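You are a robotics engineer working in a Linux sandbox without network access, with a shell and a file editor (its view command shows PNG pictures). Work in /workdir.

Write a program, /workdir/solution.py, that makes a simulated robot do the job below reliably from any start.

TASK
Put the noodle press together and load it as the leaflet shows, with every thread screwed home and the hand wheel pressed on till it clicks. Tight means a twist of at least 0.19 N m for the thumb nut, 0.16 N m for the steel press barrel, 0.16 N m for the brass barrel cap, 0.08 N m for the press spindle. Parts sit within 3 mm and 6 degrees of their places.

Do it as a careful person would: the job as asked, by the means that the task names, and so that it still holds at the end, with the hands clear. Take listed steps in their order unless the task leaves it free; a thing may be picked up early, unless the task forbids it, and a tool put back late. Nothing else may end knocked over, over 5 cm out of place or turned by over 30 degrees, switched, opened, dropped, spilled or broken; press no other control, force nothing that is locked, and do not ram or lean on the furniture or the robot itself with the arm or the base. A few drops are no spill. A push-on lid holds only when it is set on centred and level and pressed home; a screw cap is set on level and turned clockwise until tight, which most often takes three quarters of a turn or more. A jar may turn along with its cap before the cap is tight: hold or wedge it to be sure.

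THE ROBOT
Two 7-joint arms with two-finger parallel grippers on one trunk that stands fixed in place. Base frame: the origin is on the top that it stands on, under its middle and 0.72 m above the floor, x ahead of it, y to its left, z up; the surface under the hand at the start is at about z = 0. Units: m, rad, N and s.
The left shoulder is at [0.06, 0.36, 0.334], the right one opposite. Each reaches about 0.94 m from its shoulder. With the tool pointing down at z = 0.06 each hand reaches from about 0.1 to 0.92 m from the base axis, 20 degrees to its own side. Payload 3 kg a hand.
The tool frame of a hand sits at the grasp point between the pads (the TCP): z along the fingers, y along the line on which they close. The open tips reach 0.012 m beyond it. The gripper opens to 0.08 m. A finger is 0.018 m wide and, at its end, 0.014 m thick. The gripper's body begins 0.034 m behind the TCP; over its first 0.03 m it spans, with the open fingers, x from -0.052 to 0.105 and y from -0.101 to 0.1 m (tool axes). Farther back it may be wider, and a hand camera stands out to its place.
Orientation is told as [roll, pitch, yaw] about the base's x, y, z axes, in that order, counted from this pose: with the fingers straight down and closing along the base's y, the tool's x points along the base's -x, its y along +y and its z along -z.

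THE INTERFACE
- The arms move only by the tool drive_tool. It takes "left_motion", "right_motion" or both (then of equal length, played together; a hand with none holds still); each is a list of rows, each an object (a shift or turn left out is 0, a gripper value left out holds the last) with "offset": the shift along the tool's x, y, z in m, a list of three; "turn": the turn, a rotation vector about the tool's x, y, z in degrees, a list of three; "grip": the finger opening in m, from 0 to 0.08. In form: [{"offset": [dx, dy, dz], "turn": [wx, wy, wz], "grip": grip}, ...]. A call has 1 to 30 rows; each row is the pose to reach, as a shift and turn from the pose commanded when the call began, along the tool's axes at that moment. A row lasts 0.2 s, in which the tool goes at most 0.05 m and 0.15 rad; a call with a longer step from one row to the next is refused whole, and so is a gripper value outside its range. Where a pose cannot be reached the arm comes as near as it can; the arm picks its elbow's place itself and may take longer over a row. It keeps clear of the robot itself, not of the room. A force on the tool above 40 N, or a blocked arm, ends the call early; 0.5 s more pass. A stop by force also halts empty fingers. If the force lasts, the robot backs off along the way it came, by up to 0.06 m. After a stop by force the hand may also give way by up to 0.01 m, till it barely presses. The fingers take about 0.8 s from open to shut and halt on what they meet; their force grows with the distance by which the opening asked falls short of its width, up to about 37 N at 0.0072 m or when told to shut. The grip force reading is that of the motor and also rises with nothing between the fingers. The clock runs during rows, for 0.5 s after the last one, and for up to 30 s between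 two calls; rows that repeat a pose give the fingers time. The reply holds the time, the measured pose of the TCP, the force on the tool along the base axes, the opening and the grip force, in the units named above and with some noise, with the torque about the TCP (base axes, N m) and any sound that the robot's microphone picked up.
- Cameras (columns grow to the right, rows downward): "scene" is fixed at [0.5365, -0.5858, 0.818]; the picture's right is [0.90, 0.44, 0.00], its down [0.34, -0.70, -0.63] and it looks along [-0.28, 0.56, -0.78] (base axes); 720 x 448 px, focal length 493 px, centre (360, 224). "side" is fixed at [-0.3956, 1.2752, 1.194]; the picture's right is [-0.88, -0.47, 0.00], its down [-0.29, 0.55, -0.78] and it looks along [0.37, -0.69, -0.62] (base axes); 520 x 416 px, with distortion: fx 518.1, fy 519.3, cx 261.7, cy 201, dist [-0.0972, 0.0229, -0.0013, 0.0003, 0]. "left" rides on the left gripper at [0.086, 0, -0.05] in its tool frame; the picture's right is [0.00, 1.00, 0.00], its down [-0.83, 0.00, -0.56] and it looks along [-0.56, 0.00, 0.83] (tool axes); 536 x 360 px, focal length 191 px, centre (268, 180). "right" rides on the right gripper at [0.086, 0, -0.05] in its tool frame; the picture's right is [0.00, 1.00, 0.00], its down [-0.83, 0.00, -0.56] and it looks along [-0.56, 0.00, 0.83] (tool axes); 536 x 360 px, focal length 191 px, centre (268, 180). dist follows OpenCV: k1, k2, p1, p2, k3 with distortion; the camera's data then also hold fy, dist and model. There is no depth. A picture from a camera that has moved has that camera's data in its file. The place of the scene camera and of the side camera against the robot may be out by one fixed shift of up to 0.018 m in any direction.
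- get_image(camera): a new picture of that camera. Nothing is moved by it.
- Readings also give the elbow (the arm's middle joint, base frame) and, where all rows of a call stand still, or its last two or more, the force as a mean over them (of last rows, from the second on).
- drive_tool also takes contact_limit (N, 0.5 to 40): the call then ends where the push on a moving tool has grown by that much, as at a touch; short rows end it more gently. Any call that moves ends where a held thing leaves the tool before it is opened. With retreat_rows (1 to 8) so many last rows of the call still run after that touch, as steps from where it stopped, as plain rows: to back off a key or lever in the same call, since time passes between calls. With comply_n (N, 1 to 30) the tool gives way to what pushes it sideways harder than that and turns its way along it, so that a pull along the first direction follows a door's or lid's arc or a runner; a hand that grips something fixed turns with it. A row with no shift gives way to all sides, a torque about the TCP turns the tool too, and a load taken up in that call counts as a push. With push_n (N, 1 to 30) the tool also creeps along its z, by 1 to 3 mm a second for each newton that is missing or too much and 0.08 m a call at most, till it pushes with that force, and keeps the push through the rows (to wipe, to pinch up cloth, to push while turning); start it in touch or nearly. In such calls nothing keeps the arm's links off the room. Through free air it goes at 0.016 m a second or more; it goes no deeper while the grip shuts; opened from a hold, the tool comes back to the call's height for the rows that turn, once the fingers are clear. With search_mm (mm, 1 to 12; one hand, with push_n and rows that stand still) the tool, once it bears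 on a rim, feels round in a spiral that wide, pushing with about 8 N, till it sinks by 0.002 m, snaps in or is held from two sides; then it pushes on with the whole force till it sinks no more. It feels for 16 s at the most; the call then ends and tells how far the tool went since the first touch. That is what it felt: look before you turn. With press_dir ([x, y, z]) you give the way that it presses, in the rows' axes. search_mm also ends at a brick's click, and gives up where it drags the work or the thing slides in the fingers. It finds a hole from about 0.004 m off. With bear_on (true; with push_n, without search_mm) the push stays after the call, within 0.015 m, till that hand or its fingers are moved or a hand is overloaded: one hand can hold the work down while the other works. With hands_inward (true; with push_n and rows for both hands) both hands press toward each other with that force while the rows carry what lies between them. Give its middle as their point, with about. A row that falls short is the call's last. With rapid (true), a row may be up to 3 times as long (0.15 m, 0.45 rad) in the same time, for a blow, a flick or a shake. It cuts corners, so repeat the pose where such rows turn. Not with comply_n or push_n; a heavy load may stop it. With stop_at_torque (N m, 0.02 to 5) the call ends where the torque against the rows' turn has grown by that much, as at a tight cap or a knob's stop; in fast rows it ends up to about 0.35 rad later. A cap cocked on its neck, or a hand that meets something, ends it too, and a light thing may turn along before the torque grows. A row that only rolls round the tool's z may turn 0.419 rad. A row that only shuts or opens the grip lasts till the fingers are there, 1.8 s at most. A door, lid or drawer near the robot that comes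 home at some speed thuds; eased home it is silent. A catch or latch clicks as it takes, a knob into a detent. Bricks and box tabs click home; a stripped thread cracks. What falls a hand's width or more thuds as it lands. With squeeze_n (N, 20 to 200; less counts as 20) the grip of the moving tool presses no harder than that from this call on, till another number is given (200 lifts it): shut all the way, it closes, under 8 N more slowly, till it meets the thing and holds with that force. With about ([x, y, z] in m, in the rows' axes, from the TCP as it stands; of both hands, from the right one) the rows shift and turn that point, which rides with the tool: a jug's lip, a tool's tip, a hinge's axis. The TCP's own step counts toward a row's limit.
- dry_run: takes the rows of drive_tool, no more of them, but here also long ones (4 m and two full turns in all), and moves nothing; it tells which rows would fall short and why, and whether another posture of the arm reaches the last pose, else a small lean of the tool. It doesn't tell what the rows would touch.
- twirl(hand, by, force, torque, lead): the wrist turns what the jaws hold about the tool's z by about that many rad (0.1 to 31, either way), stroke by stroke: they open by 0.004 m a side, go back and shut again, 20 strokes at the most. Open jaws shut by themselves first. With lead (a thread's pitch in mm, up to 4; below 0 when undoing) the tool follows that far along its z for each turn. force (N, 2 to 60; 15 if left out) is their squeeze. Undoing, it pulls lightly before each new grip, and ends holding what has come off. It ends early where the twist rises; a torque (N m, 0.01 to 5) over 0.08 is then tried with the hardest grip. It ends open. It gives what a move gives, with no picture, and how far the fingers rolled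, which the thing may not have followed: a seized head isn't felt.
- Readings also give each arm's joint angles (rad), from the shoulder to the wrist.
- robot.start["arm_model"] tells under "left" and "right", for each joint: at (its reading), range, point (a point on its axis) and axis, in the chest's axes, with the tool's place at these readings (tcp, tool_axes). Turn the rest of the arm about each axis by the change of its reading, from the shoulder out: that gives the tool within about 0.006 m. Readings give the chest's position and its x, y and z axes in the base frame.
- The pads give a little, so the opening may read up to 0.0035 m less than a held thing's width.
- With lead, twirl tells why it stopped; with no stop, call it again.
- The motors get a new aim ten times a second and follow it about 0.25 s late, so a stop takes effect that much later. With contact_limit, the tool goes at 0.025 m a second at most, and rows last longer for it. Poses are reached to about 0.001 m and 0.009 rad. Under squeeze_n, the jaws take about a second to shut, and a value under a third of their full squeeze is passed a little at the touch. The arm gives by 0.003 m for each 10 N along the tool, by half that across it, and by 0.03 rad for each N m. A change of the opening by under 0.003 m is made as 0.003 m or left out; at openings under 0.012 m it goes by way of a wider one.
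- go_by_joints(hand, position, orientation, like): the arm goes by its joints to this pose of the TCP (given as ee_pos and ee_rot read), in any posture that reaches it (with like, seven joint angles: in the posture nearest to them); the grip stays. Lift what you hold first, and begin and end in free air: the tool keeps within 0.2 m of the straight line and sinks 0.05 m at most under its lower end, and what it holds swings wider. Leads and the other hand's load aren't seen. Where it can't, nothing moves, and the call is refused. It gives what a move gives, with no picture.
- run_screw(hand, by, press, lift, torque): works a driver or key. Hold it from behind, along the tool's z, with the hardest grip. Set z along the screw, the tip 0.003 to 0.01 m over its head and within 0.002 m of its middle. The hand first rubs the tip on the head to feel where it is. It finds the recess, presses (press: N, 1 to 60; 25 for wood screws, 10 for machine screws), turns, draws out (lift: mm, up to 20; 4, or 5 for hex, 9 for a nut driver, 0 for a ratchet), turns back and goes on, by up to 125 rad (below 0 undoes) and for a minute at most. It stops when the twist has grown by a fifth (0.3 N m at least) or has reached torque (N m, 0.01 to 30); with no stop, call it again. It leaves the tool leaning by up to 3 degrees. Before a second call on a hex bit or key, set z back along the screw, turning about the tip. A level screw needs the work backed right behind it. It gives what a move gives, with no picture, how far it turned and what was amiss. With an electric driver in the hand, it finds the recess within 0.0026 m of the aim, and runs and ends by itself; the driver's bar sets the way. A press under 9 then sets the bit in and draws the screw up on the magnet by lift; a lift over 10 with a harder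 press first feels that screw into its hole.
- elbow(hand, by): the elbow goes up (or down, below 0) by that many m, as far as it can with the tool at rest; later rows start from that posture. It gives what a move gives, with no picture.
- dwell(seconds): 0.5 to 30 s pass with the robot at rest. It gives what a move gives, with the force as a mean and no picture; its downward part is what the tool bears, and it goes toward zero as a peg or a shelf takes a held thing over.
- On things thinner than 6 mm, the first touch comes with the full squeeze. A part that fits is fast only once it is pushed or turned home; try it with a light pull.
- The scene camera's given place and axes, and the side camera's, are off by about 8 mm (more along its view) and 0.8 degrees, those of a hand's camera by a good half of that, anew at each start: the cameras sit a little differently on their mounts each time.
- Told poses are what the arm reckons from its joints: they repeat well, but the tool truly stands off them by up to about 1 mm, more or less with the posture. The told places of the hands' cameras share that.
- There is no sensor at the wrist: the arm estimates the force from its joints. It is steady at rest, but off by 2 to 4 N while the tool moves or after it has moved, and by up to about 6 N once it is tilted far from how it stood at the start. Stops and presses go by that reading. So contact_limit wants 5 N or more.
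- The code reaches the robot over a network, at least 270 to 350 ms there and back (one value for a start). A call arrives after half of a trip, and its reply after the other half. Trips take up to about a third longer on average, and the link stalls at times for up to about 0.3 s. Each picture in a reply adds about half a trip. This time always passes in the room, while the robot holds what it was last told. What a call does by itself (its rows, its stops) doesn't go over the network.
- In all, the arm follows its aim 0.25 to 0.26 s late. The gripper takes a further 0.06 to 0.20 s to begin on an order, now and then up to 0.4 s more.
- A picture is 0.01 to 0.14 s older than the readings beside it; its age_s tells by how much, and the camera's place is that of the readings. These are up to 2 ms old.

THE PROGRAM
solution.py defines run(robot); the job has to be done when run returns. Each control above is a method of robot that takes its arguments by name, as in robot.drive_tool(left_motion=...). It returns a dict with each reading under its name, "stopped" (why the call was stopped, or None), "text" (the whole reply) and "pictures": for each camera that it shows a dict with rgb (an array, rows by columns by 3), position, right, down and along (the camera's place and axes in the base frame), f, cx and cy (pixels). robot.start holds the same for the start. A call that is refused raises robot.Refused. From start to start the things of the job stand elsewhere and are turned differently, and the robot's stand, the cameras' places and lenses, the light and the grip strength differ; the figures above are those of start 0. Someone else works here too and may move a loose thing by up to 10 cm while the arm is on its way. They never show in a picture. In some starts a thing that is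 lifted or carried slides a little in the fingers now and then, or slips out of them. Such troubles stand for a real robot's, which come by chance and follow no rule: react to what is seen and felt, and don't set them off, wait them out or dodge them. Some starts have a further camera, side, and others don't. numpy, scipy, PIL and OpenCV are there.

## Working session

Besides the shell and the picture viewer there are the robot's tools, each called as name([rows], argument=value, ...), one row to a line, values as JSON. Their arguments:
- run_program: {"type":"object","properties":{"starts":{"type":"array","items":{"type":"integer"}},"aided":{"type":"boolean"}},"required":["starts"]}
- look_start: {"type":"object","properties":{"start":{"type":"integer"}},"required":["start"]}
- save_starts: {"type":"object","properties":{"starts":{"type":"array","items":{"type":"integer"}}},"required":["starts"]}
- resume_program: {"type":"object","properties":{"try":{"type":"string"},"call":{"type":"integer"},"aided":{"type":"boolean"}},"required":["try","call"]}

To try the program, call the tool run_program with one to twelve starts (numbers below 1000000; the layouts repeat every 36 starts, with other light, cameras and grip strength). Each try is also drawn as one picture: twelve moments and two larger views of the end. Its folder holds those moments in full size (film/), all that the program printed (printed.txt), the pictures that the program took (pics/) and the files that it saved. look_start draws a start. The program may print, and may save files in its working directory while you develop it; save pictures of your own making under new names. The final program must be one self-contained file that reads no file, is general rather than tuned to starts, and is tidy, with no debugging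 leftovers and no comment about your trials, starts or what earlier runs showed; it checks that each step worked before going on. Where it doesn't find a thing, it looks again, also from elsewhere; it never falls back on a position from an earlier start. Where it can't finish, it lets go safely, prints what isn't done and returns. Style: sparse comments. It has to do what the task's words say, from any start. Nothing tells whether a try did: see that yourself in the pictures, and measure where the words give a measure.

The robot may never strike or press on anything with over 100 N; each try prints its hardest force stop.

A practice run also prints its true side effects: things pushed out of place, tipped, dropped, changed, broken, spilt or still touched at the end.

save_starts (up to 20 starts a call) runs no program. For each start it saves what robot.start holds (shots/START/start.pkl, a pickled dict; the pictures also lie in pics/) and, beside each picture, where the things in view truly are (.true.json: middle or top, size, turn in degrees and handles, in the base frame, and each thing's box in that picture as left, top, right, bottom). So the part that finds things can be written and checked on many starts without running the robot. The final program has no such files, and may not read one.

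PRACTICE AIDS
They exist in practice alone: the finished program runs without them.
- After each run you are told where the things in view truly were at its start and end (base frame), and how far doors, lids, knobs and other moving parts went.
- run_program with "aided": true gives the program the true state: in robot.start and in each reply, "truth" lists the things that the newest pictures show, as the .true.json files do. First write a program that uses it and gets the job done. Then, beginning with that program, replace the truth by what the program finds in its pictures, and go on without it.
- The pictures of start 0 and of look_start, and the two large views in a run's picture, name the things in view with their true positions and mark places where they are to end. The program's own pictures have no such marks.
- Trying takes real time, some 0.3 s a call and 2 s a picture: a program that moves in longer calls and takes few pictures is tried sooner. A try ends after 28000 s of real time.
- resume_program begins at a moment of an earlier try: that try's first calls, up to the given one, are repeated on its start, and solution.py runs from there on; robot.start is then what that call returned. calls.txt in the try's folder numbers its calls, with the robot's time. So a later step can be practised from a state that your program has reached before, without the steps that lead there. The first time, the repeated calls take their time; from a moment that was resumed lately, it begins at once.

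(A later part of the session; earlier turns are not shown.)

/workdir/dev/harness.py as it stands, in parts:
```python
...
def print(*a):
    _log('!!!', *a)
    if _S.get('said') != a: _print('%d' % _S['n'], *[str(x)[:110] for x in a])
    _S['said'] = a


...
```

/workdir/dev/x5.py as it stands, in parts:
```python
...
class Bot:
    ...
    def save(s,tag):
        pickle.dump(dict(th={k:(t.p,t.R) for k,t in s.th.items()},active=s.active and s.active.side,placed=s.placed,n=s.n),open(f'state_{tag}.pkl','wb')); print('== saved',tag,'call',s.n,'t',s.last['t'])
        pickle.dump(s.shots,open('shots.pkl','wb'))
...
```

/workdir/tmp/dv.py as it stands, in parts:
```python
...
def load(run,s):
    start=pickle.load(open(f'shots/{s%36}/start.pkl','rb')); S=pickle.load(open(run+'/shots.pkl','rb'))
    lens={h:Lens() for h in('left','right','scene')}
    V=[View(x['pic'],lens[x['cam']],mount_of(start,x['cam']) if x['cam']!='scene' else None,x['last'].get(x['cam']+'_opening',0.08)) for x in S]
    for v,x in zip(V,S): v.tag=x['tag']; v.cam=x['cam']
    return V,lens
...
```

View /workdir/runs/032_start103/film.png

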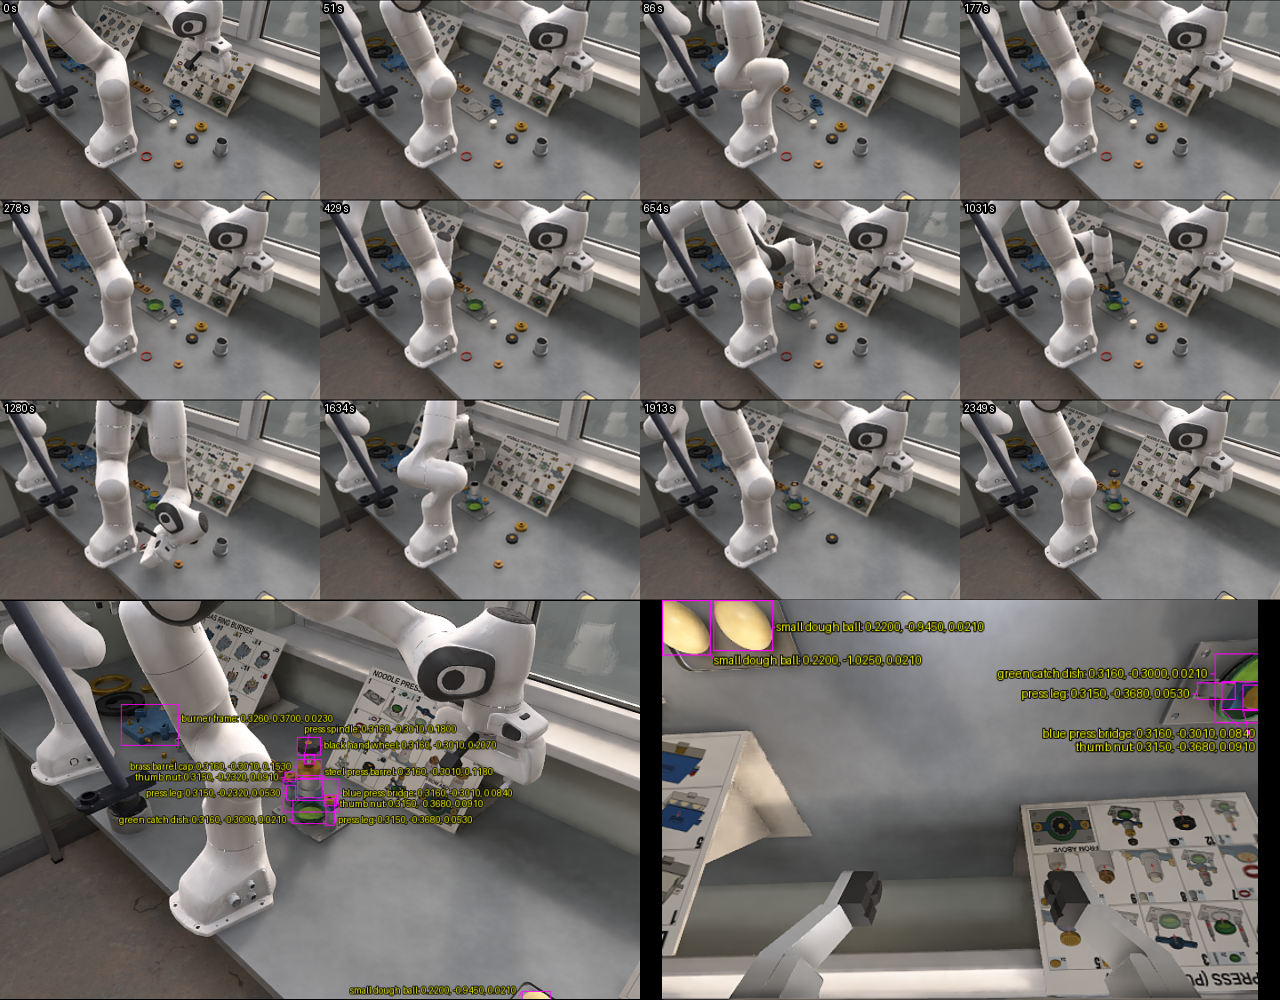

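```bash
cd /workdir; python3 - <<'E'
import glob
from PIL import Image, ImageDraw
runs=sorted(glob.glob('runs/032_start*'))
W,H=560,348
m=Image.new('RGB',(3*W,4*H))
for i,r in enumerate(runs):
    im=Image.open(sorted(glob.glob(r+'/film/*.png'))[-1]).convert('RGB').resize((W,H),Image.LANCZOS)
    ImageDraw.Draw(im).text((4,H-14),r[9:],fill=(255,255,0)); m.paste(im,(i%3*W,i//3*H))
m.save('tmp/ends_032.png')
E
for r in runs/032_start*; do cmp -s $r/solution.py solution.py && echo "$r same program: $(tr '\n' ';' < $r/printed.txt)"; done; echo; for r in runs/031_start{41,54,57,59,60,67}; do echo "$r torque stops $(grep -c 'rose to the torque asked' $r/log.txt) snaps $(grep -c 'heard: snap' $r/log.txt)"; done
```

```text
runs/032_start100 same program: bridge: it was not where it had been;the press is built and loaded;
runs/032_start103 same program: bridge: it would not go in;the press is built and loaded;
runs/032_start106 same program: seal ring: it was not where it had been;the press is built and loaded;
runs/032_start109 same program: the press is built and loaded;
runs/032_start112 same program: catch dish: it was not where it had been;the press is built and loaded;
runs/032_start115 same program: the press is built and loaded;
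runs/032_start118 same program: the press is built and loaded;
runs/032_start121 same program: piston: it was not where it had been;the press is built and loaded;
runs/032_start124 same program: dough: it was not where it had been;the press is built and loaded;
runs/032_start127 same program: piston: the fingers did not close on it;the press is built and loaded;

runs/031_start41 torque stops 9 snaps 1
runs/031_start54 torque stops 10 snaps 1
runs/031_start57 torque stops 9 snaps 1
runs/031_start59 torque stops 8 snaps 1
runs/031_start60 torque stops 10 snaps 1
runs/031_start67 torque stops 9 snaps 1
```

View /workdir/tmp/ends_032.png

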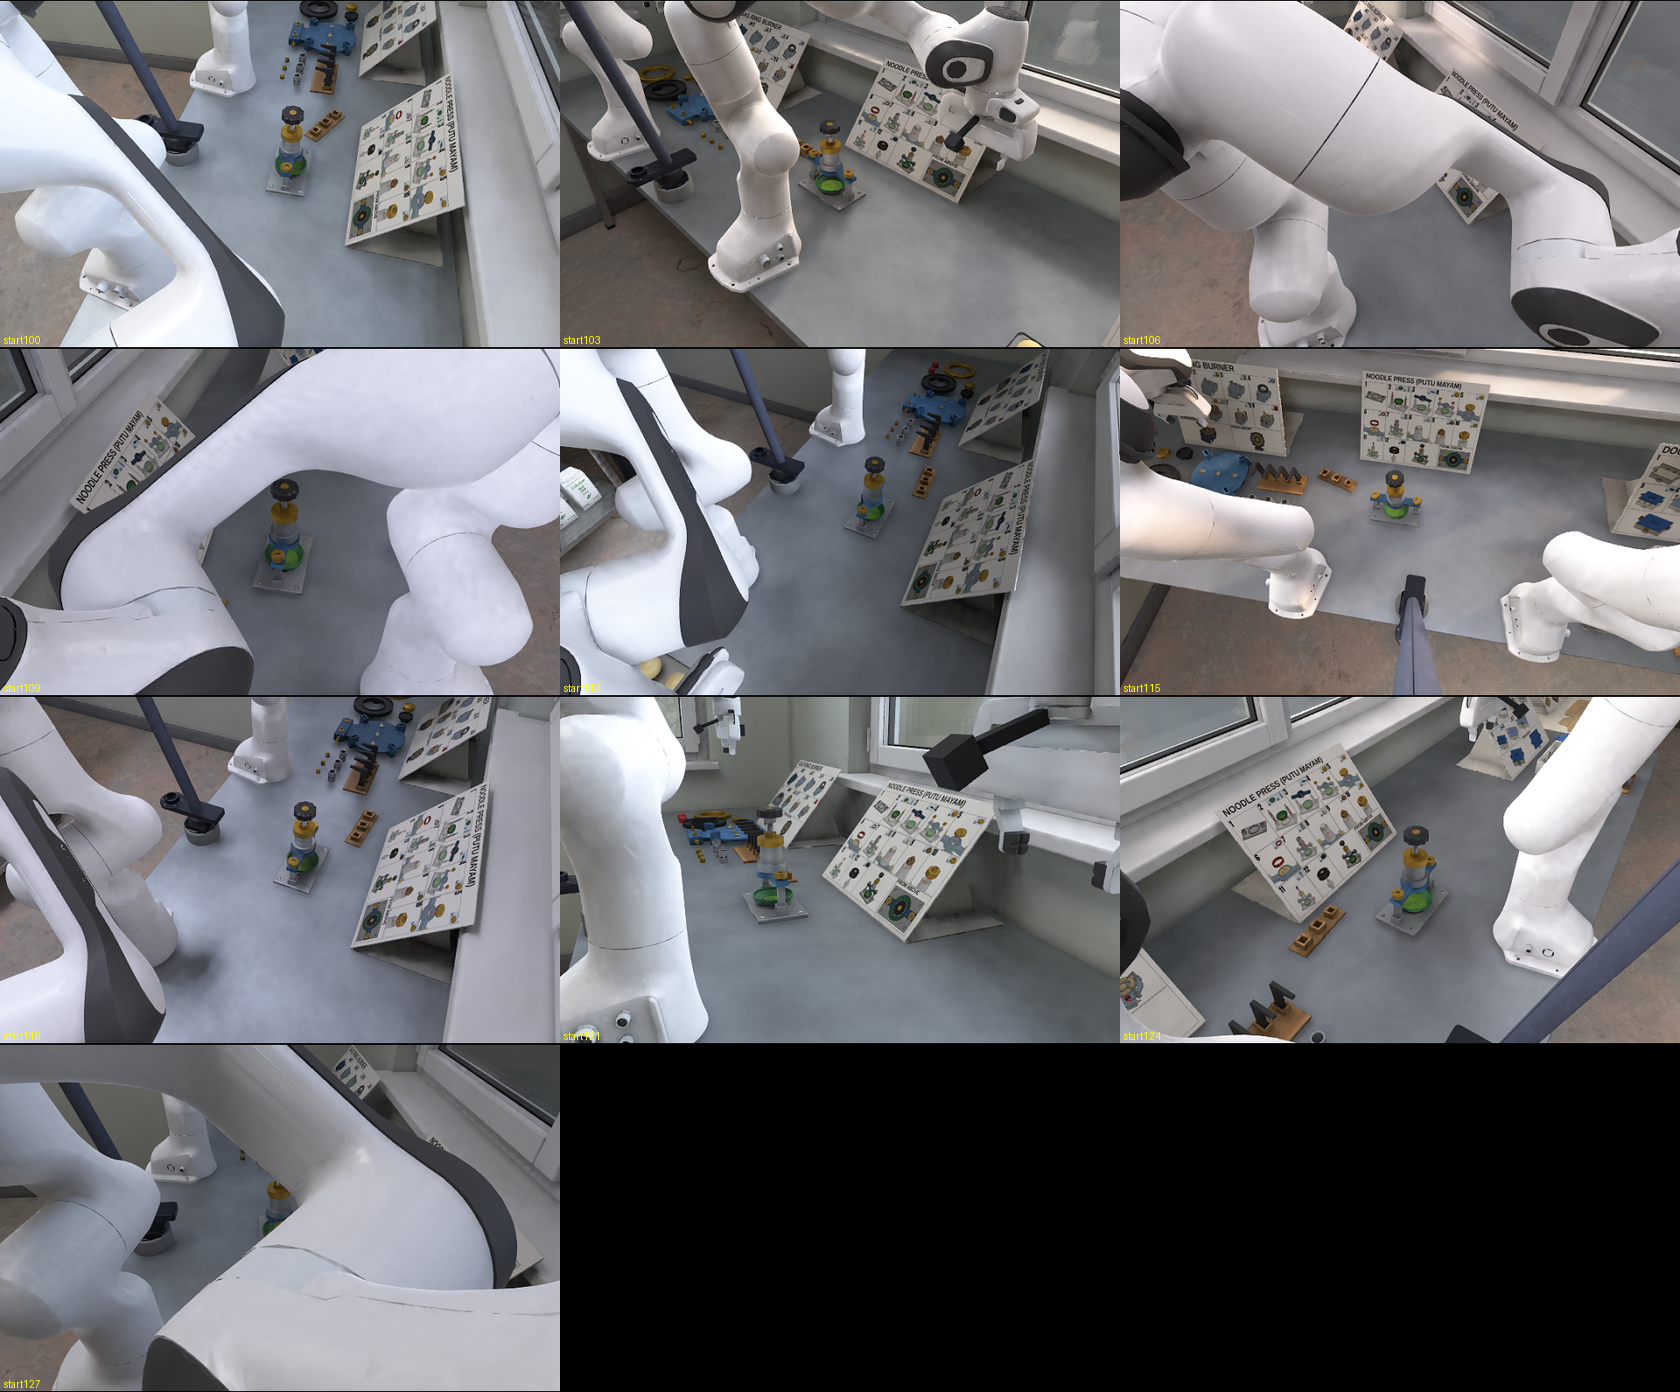

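```bash
cd /workdir; python3 - <<'E'
import glob,json,numpy as np,os
from PIL import Image, ImageDraw
rows=[]
for r,y in (('103',-0.3),('109',0.1),('118',0.0),('100',0.0)):
    fs=sorted([f for f in glob.glob(f'runs/032_start{r}/pics/*.png') if not os.path.basename(f).startswith('000')],key=lambda f:int(os.path.basename(f).split('_')[0]))
    out=[]
    for f in fs:
        d=json.load(open(f+'.json')); c=np.array(d['position']); 
        if abs(np.hypot(c[0]-.315,c[1]-y)-0.086)>0.03 or not 0.205<c[2]<0.31: continue
        v=np.array([.315,y,c[2]-0.115])-c; z=v@d['along']
        u,w=d['cx']+d['f']*(v@d['right'])/z,d['cy']+d['f']*(v@d['down'])/z
        im=Image.open(f).convert('RGB').crop((int(u-55),int(w-55),int(u+55),int(w+55))).resize((104,104))
        ImageDraw.Draw(im).text((2,2),r+':'+os.path.basename(f).split('_')[0],fill=(255,255,0)); out.append(im)
    out=out[-48:][::2]; rows+= [out[:12],out[12:]]
m=Image.new('RGB',(104*12,104*len(rows)))
for j,o in enumerate(rows):
    for i,im in enumerate(o): m.paste(im,(104*i,104*j))
m.save('tmp/inner_032.png')
E
```

```text
Traceback (most recent call last):
  File "<stdin>", line 8, in <module>
FileNotFoundError: [Errno 2] No such file or directory: 'runs/032_start103/pics/015_left.png.json'
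```

View /workdir/tmp/inner_032.png

```text
The path /workdir/tmp/inner_032.png does not exist. Please provide a valid path.
```

```bash
cd /workdir; ls runs/032_start103/pics | head -n 8; ls runs/032_start103/pics | wc -l; ls runs/032_start103/pics | grep -c json; python3 - <<'E'
import glob,os
from PIL import Image, ImageDraw
for r in ('103','109','118'):
    fs=sorted([f for f in glob.glob(f'runs/032_start{r}/pics/*.png') if not os.path.basename(f).startswith('000')],key=lambda f:int(os.path.basename(f).split('_')[0]))
    print(r,len(fs),os.path.basename(fs[-1]))
    fs=fs[-96:-16]
    m=Image.new('RGB',(110*16,120*5))
    for i,f in enumerate(fs):
        im=Image.open(f).convert('RGB').crop((198,130,338,283)).resize((110,120))
        ImageDraw.Draw(im).text((2,2),r+':'+os.path.basename(f).split('_')[0],fill=(255,255,0)); m.paste(im,(i%16*110,i//16*120))
    m.save(f'tmp/inner_{r}.png')
m=Image.new('RGB',(1760,1800))
for j,r in enumerate(('103','109','118')): m.paste(Image.open(f'tmp/inner_{r}.png'),(0,600*j))
m.save('tmp/inner_032.png')
E
```

```text
000_left.json
000_left.png
000_right.json
000_right.png
000_scene.json
000_scene.png
000_side.json
000_side.png
426
213
103 209 1112_right.png
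109 160 830_right.png
118 158 823_right.png
```

View /workdir/tmp/inner_032.png

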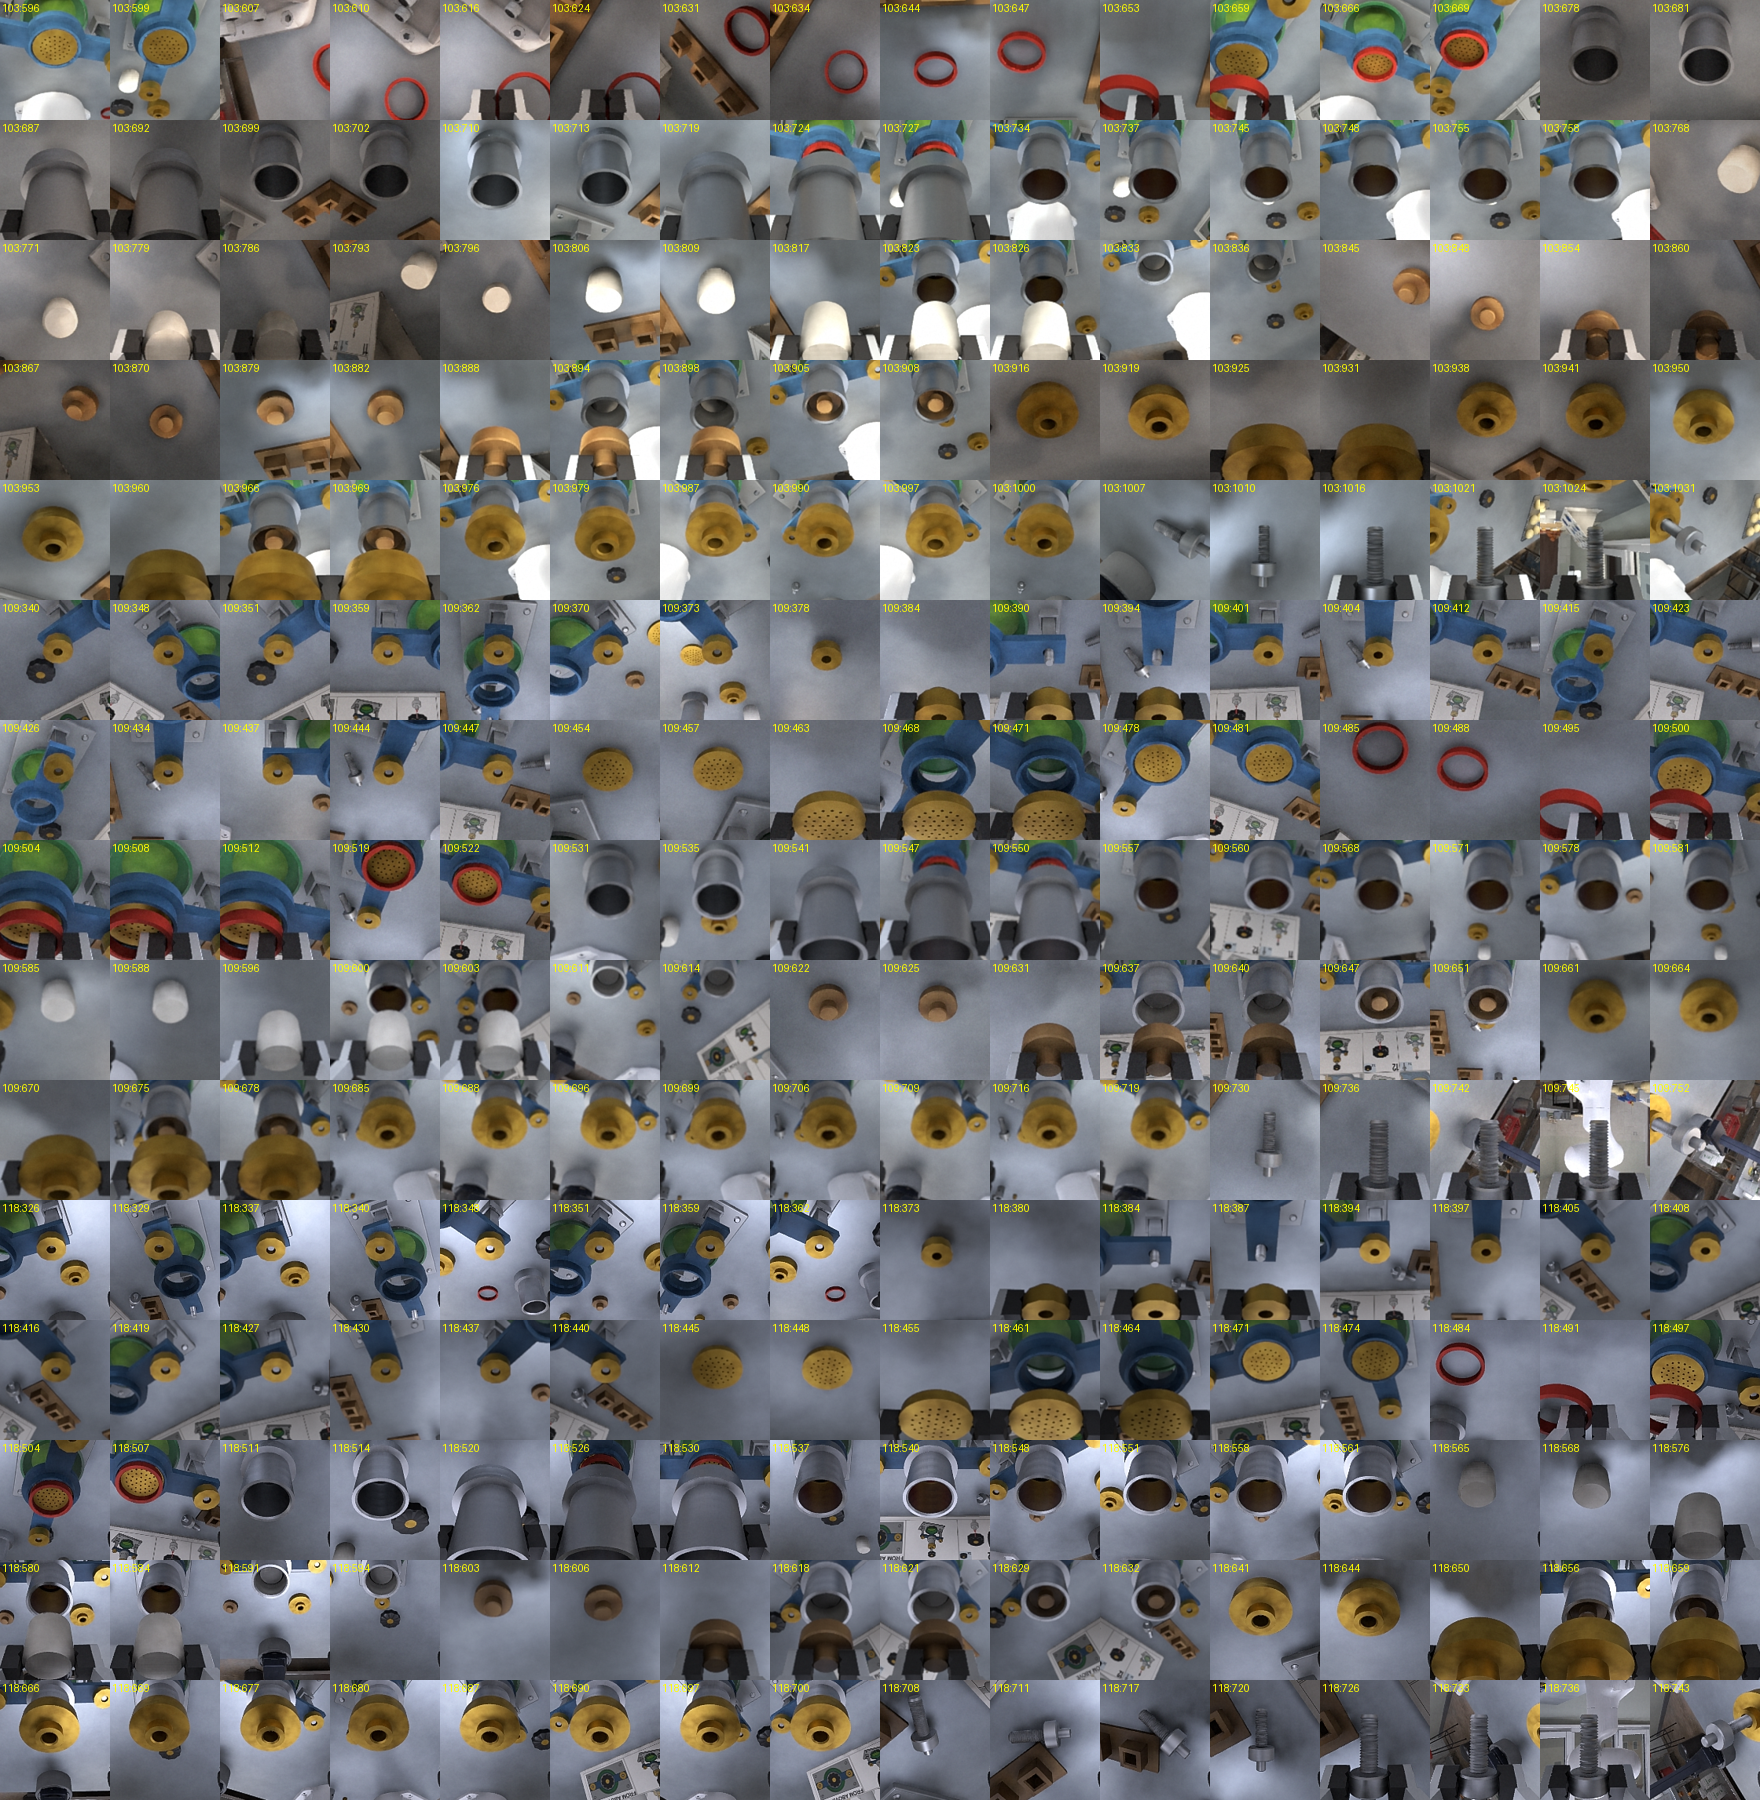

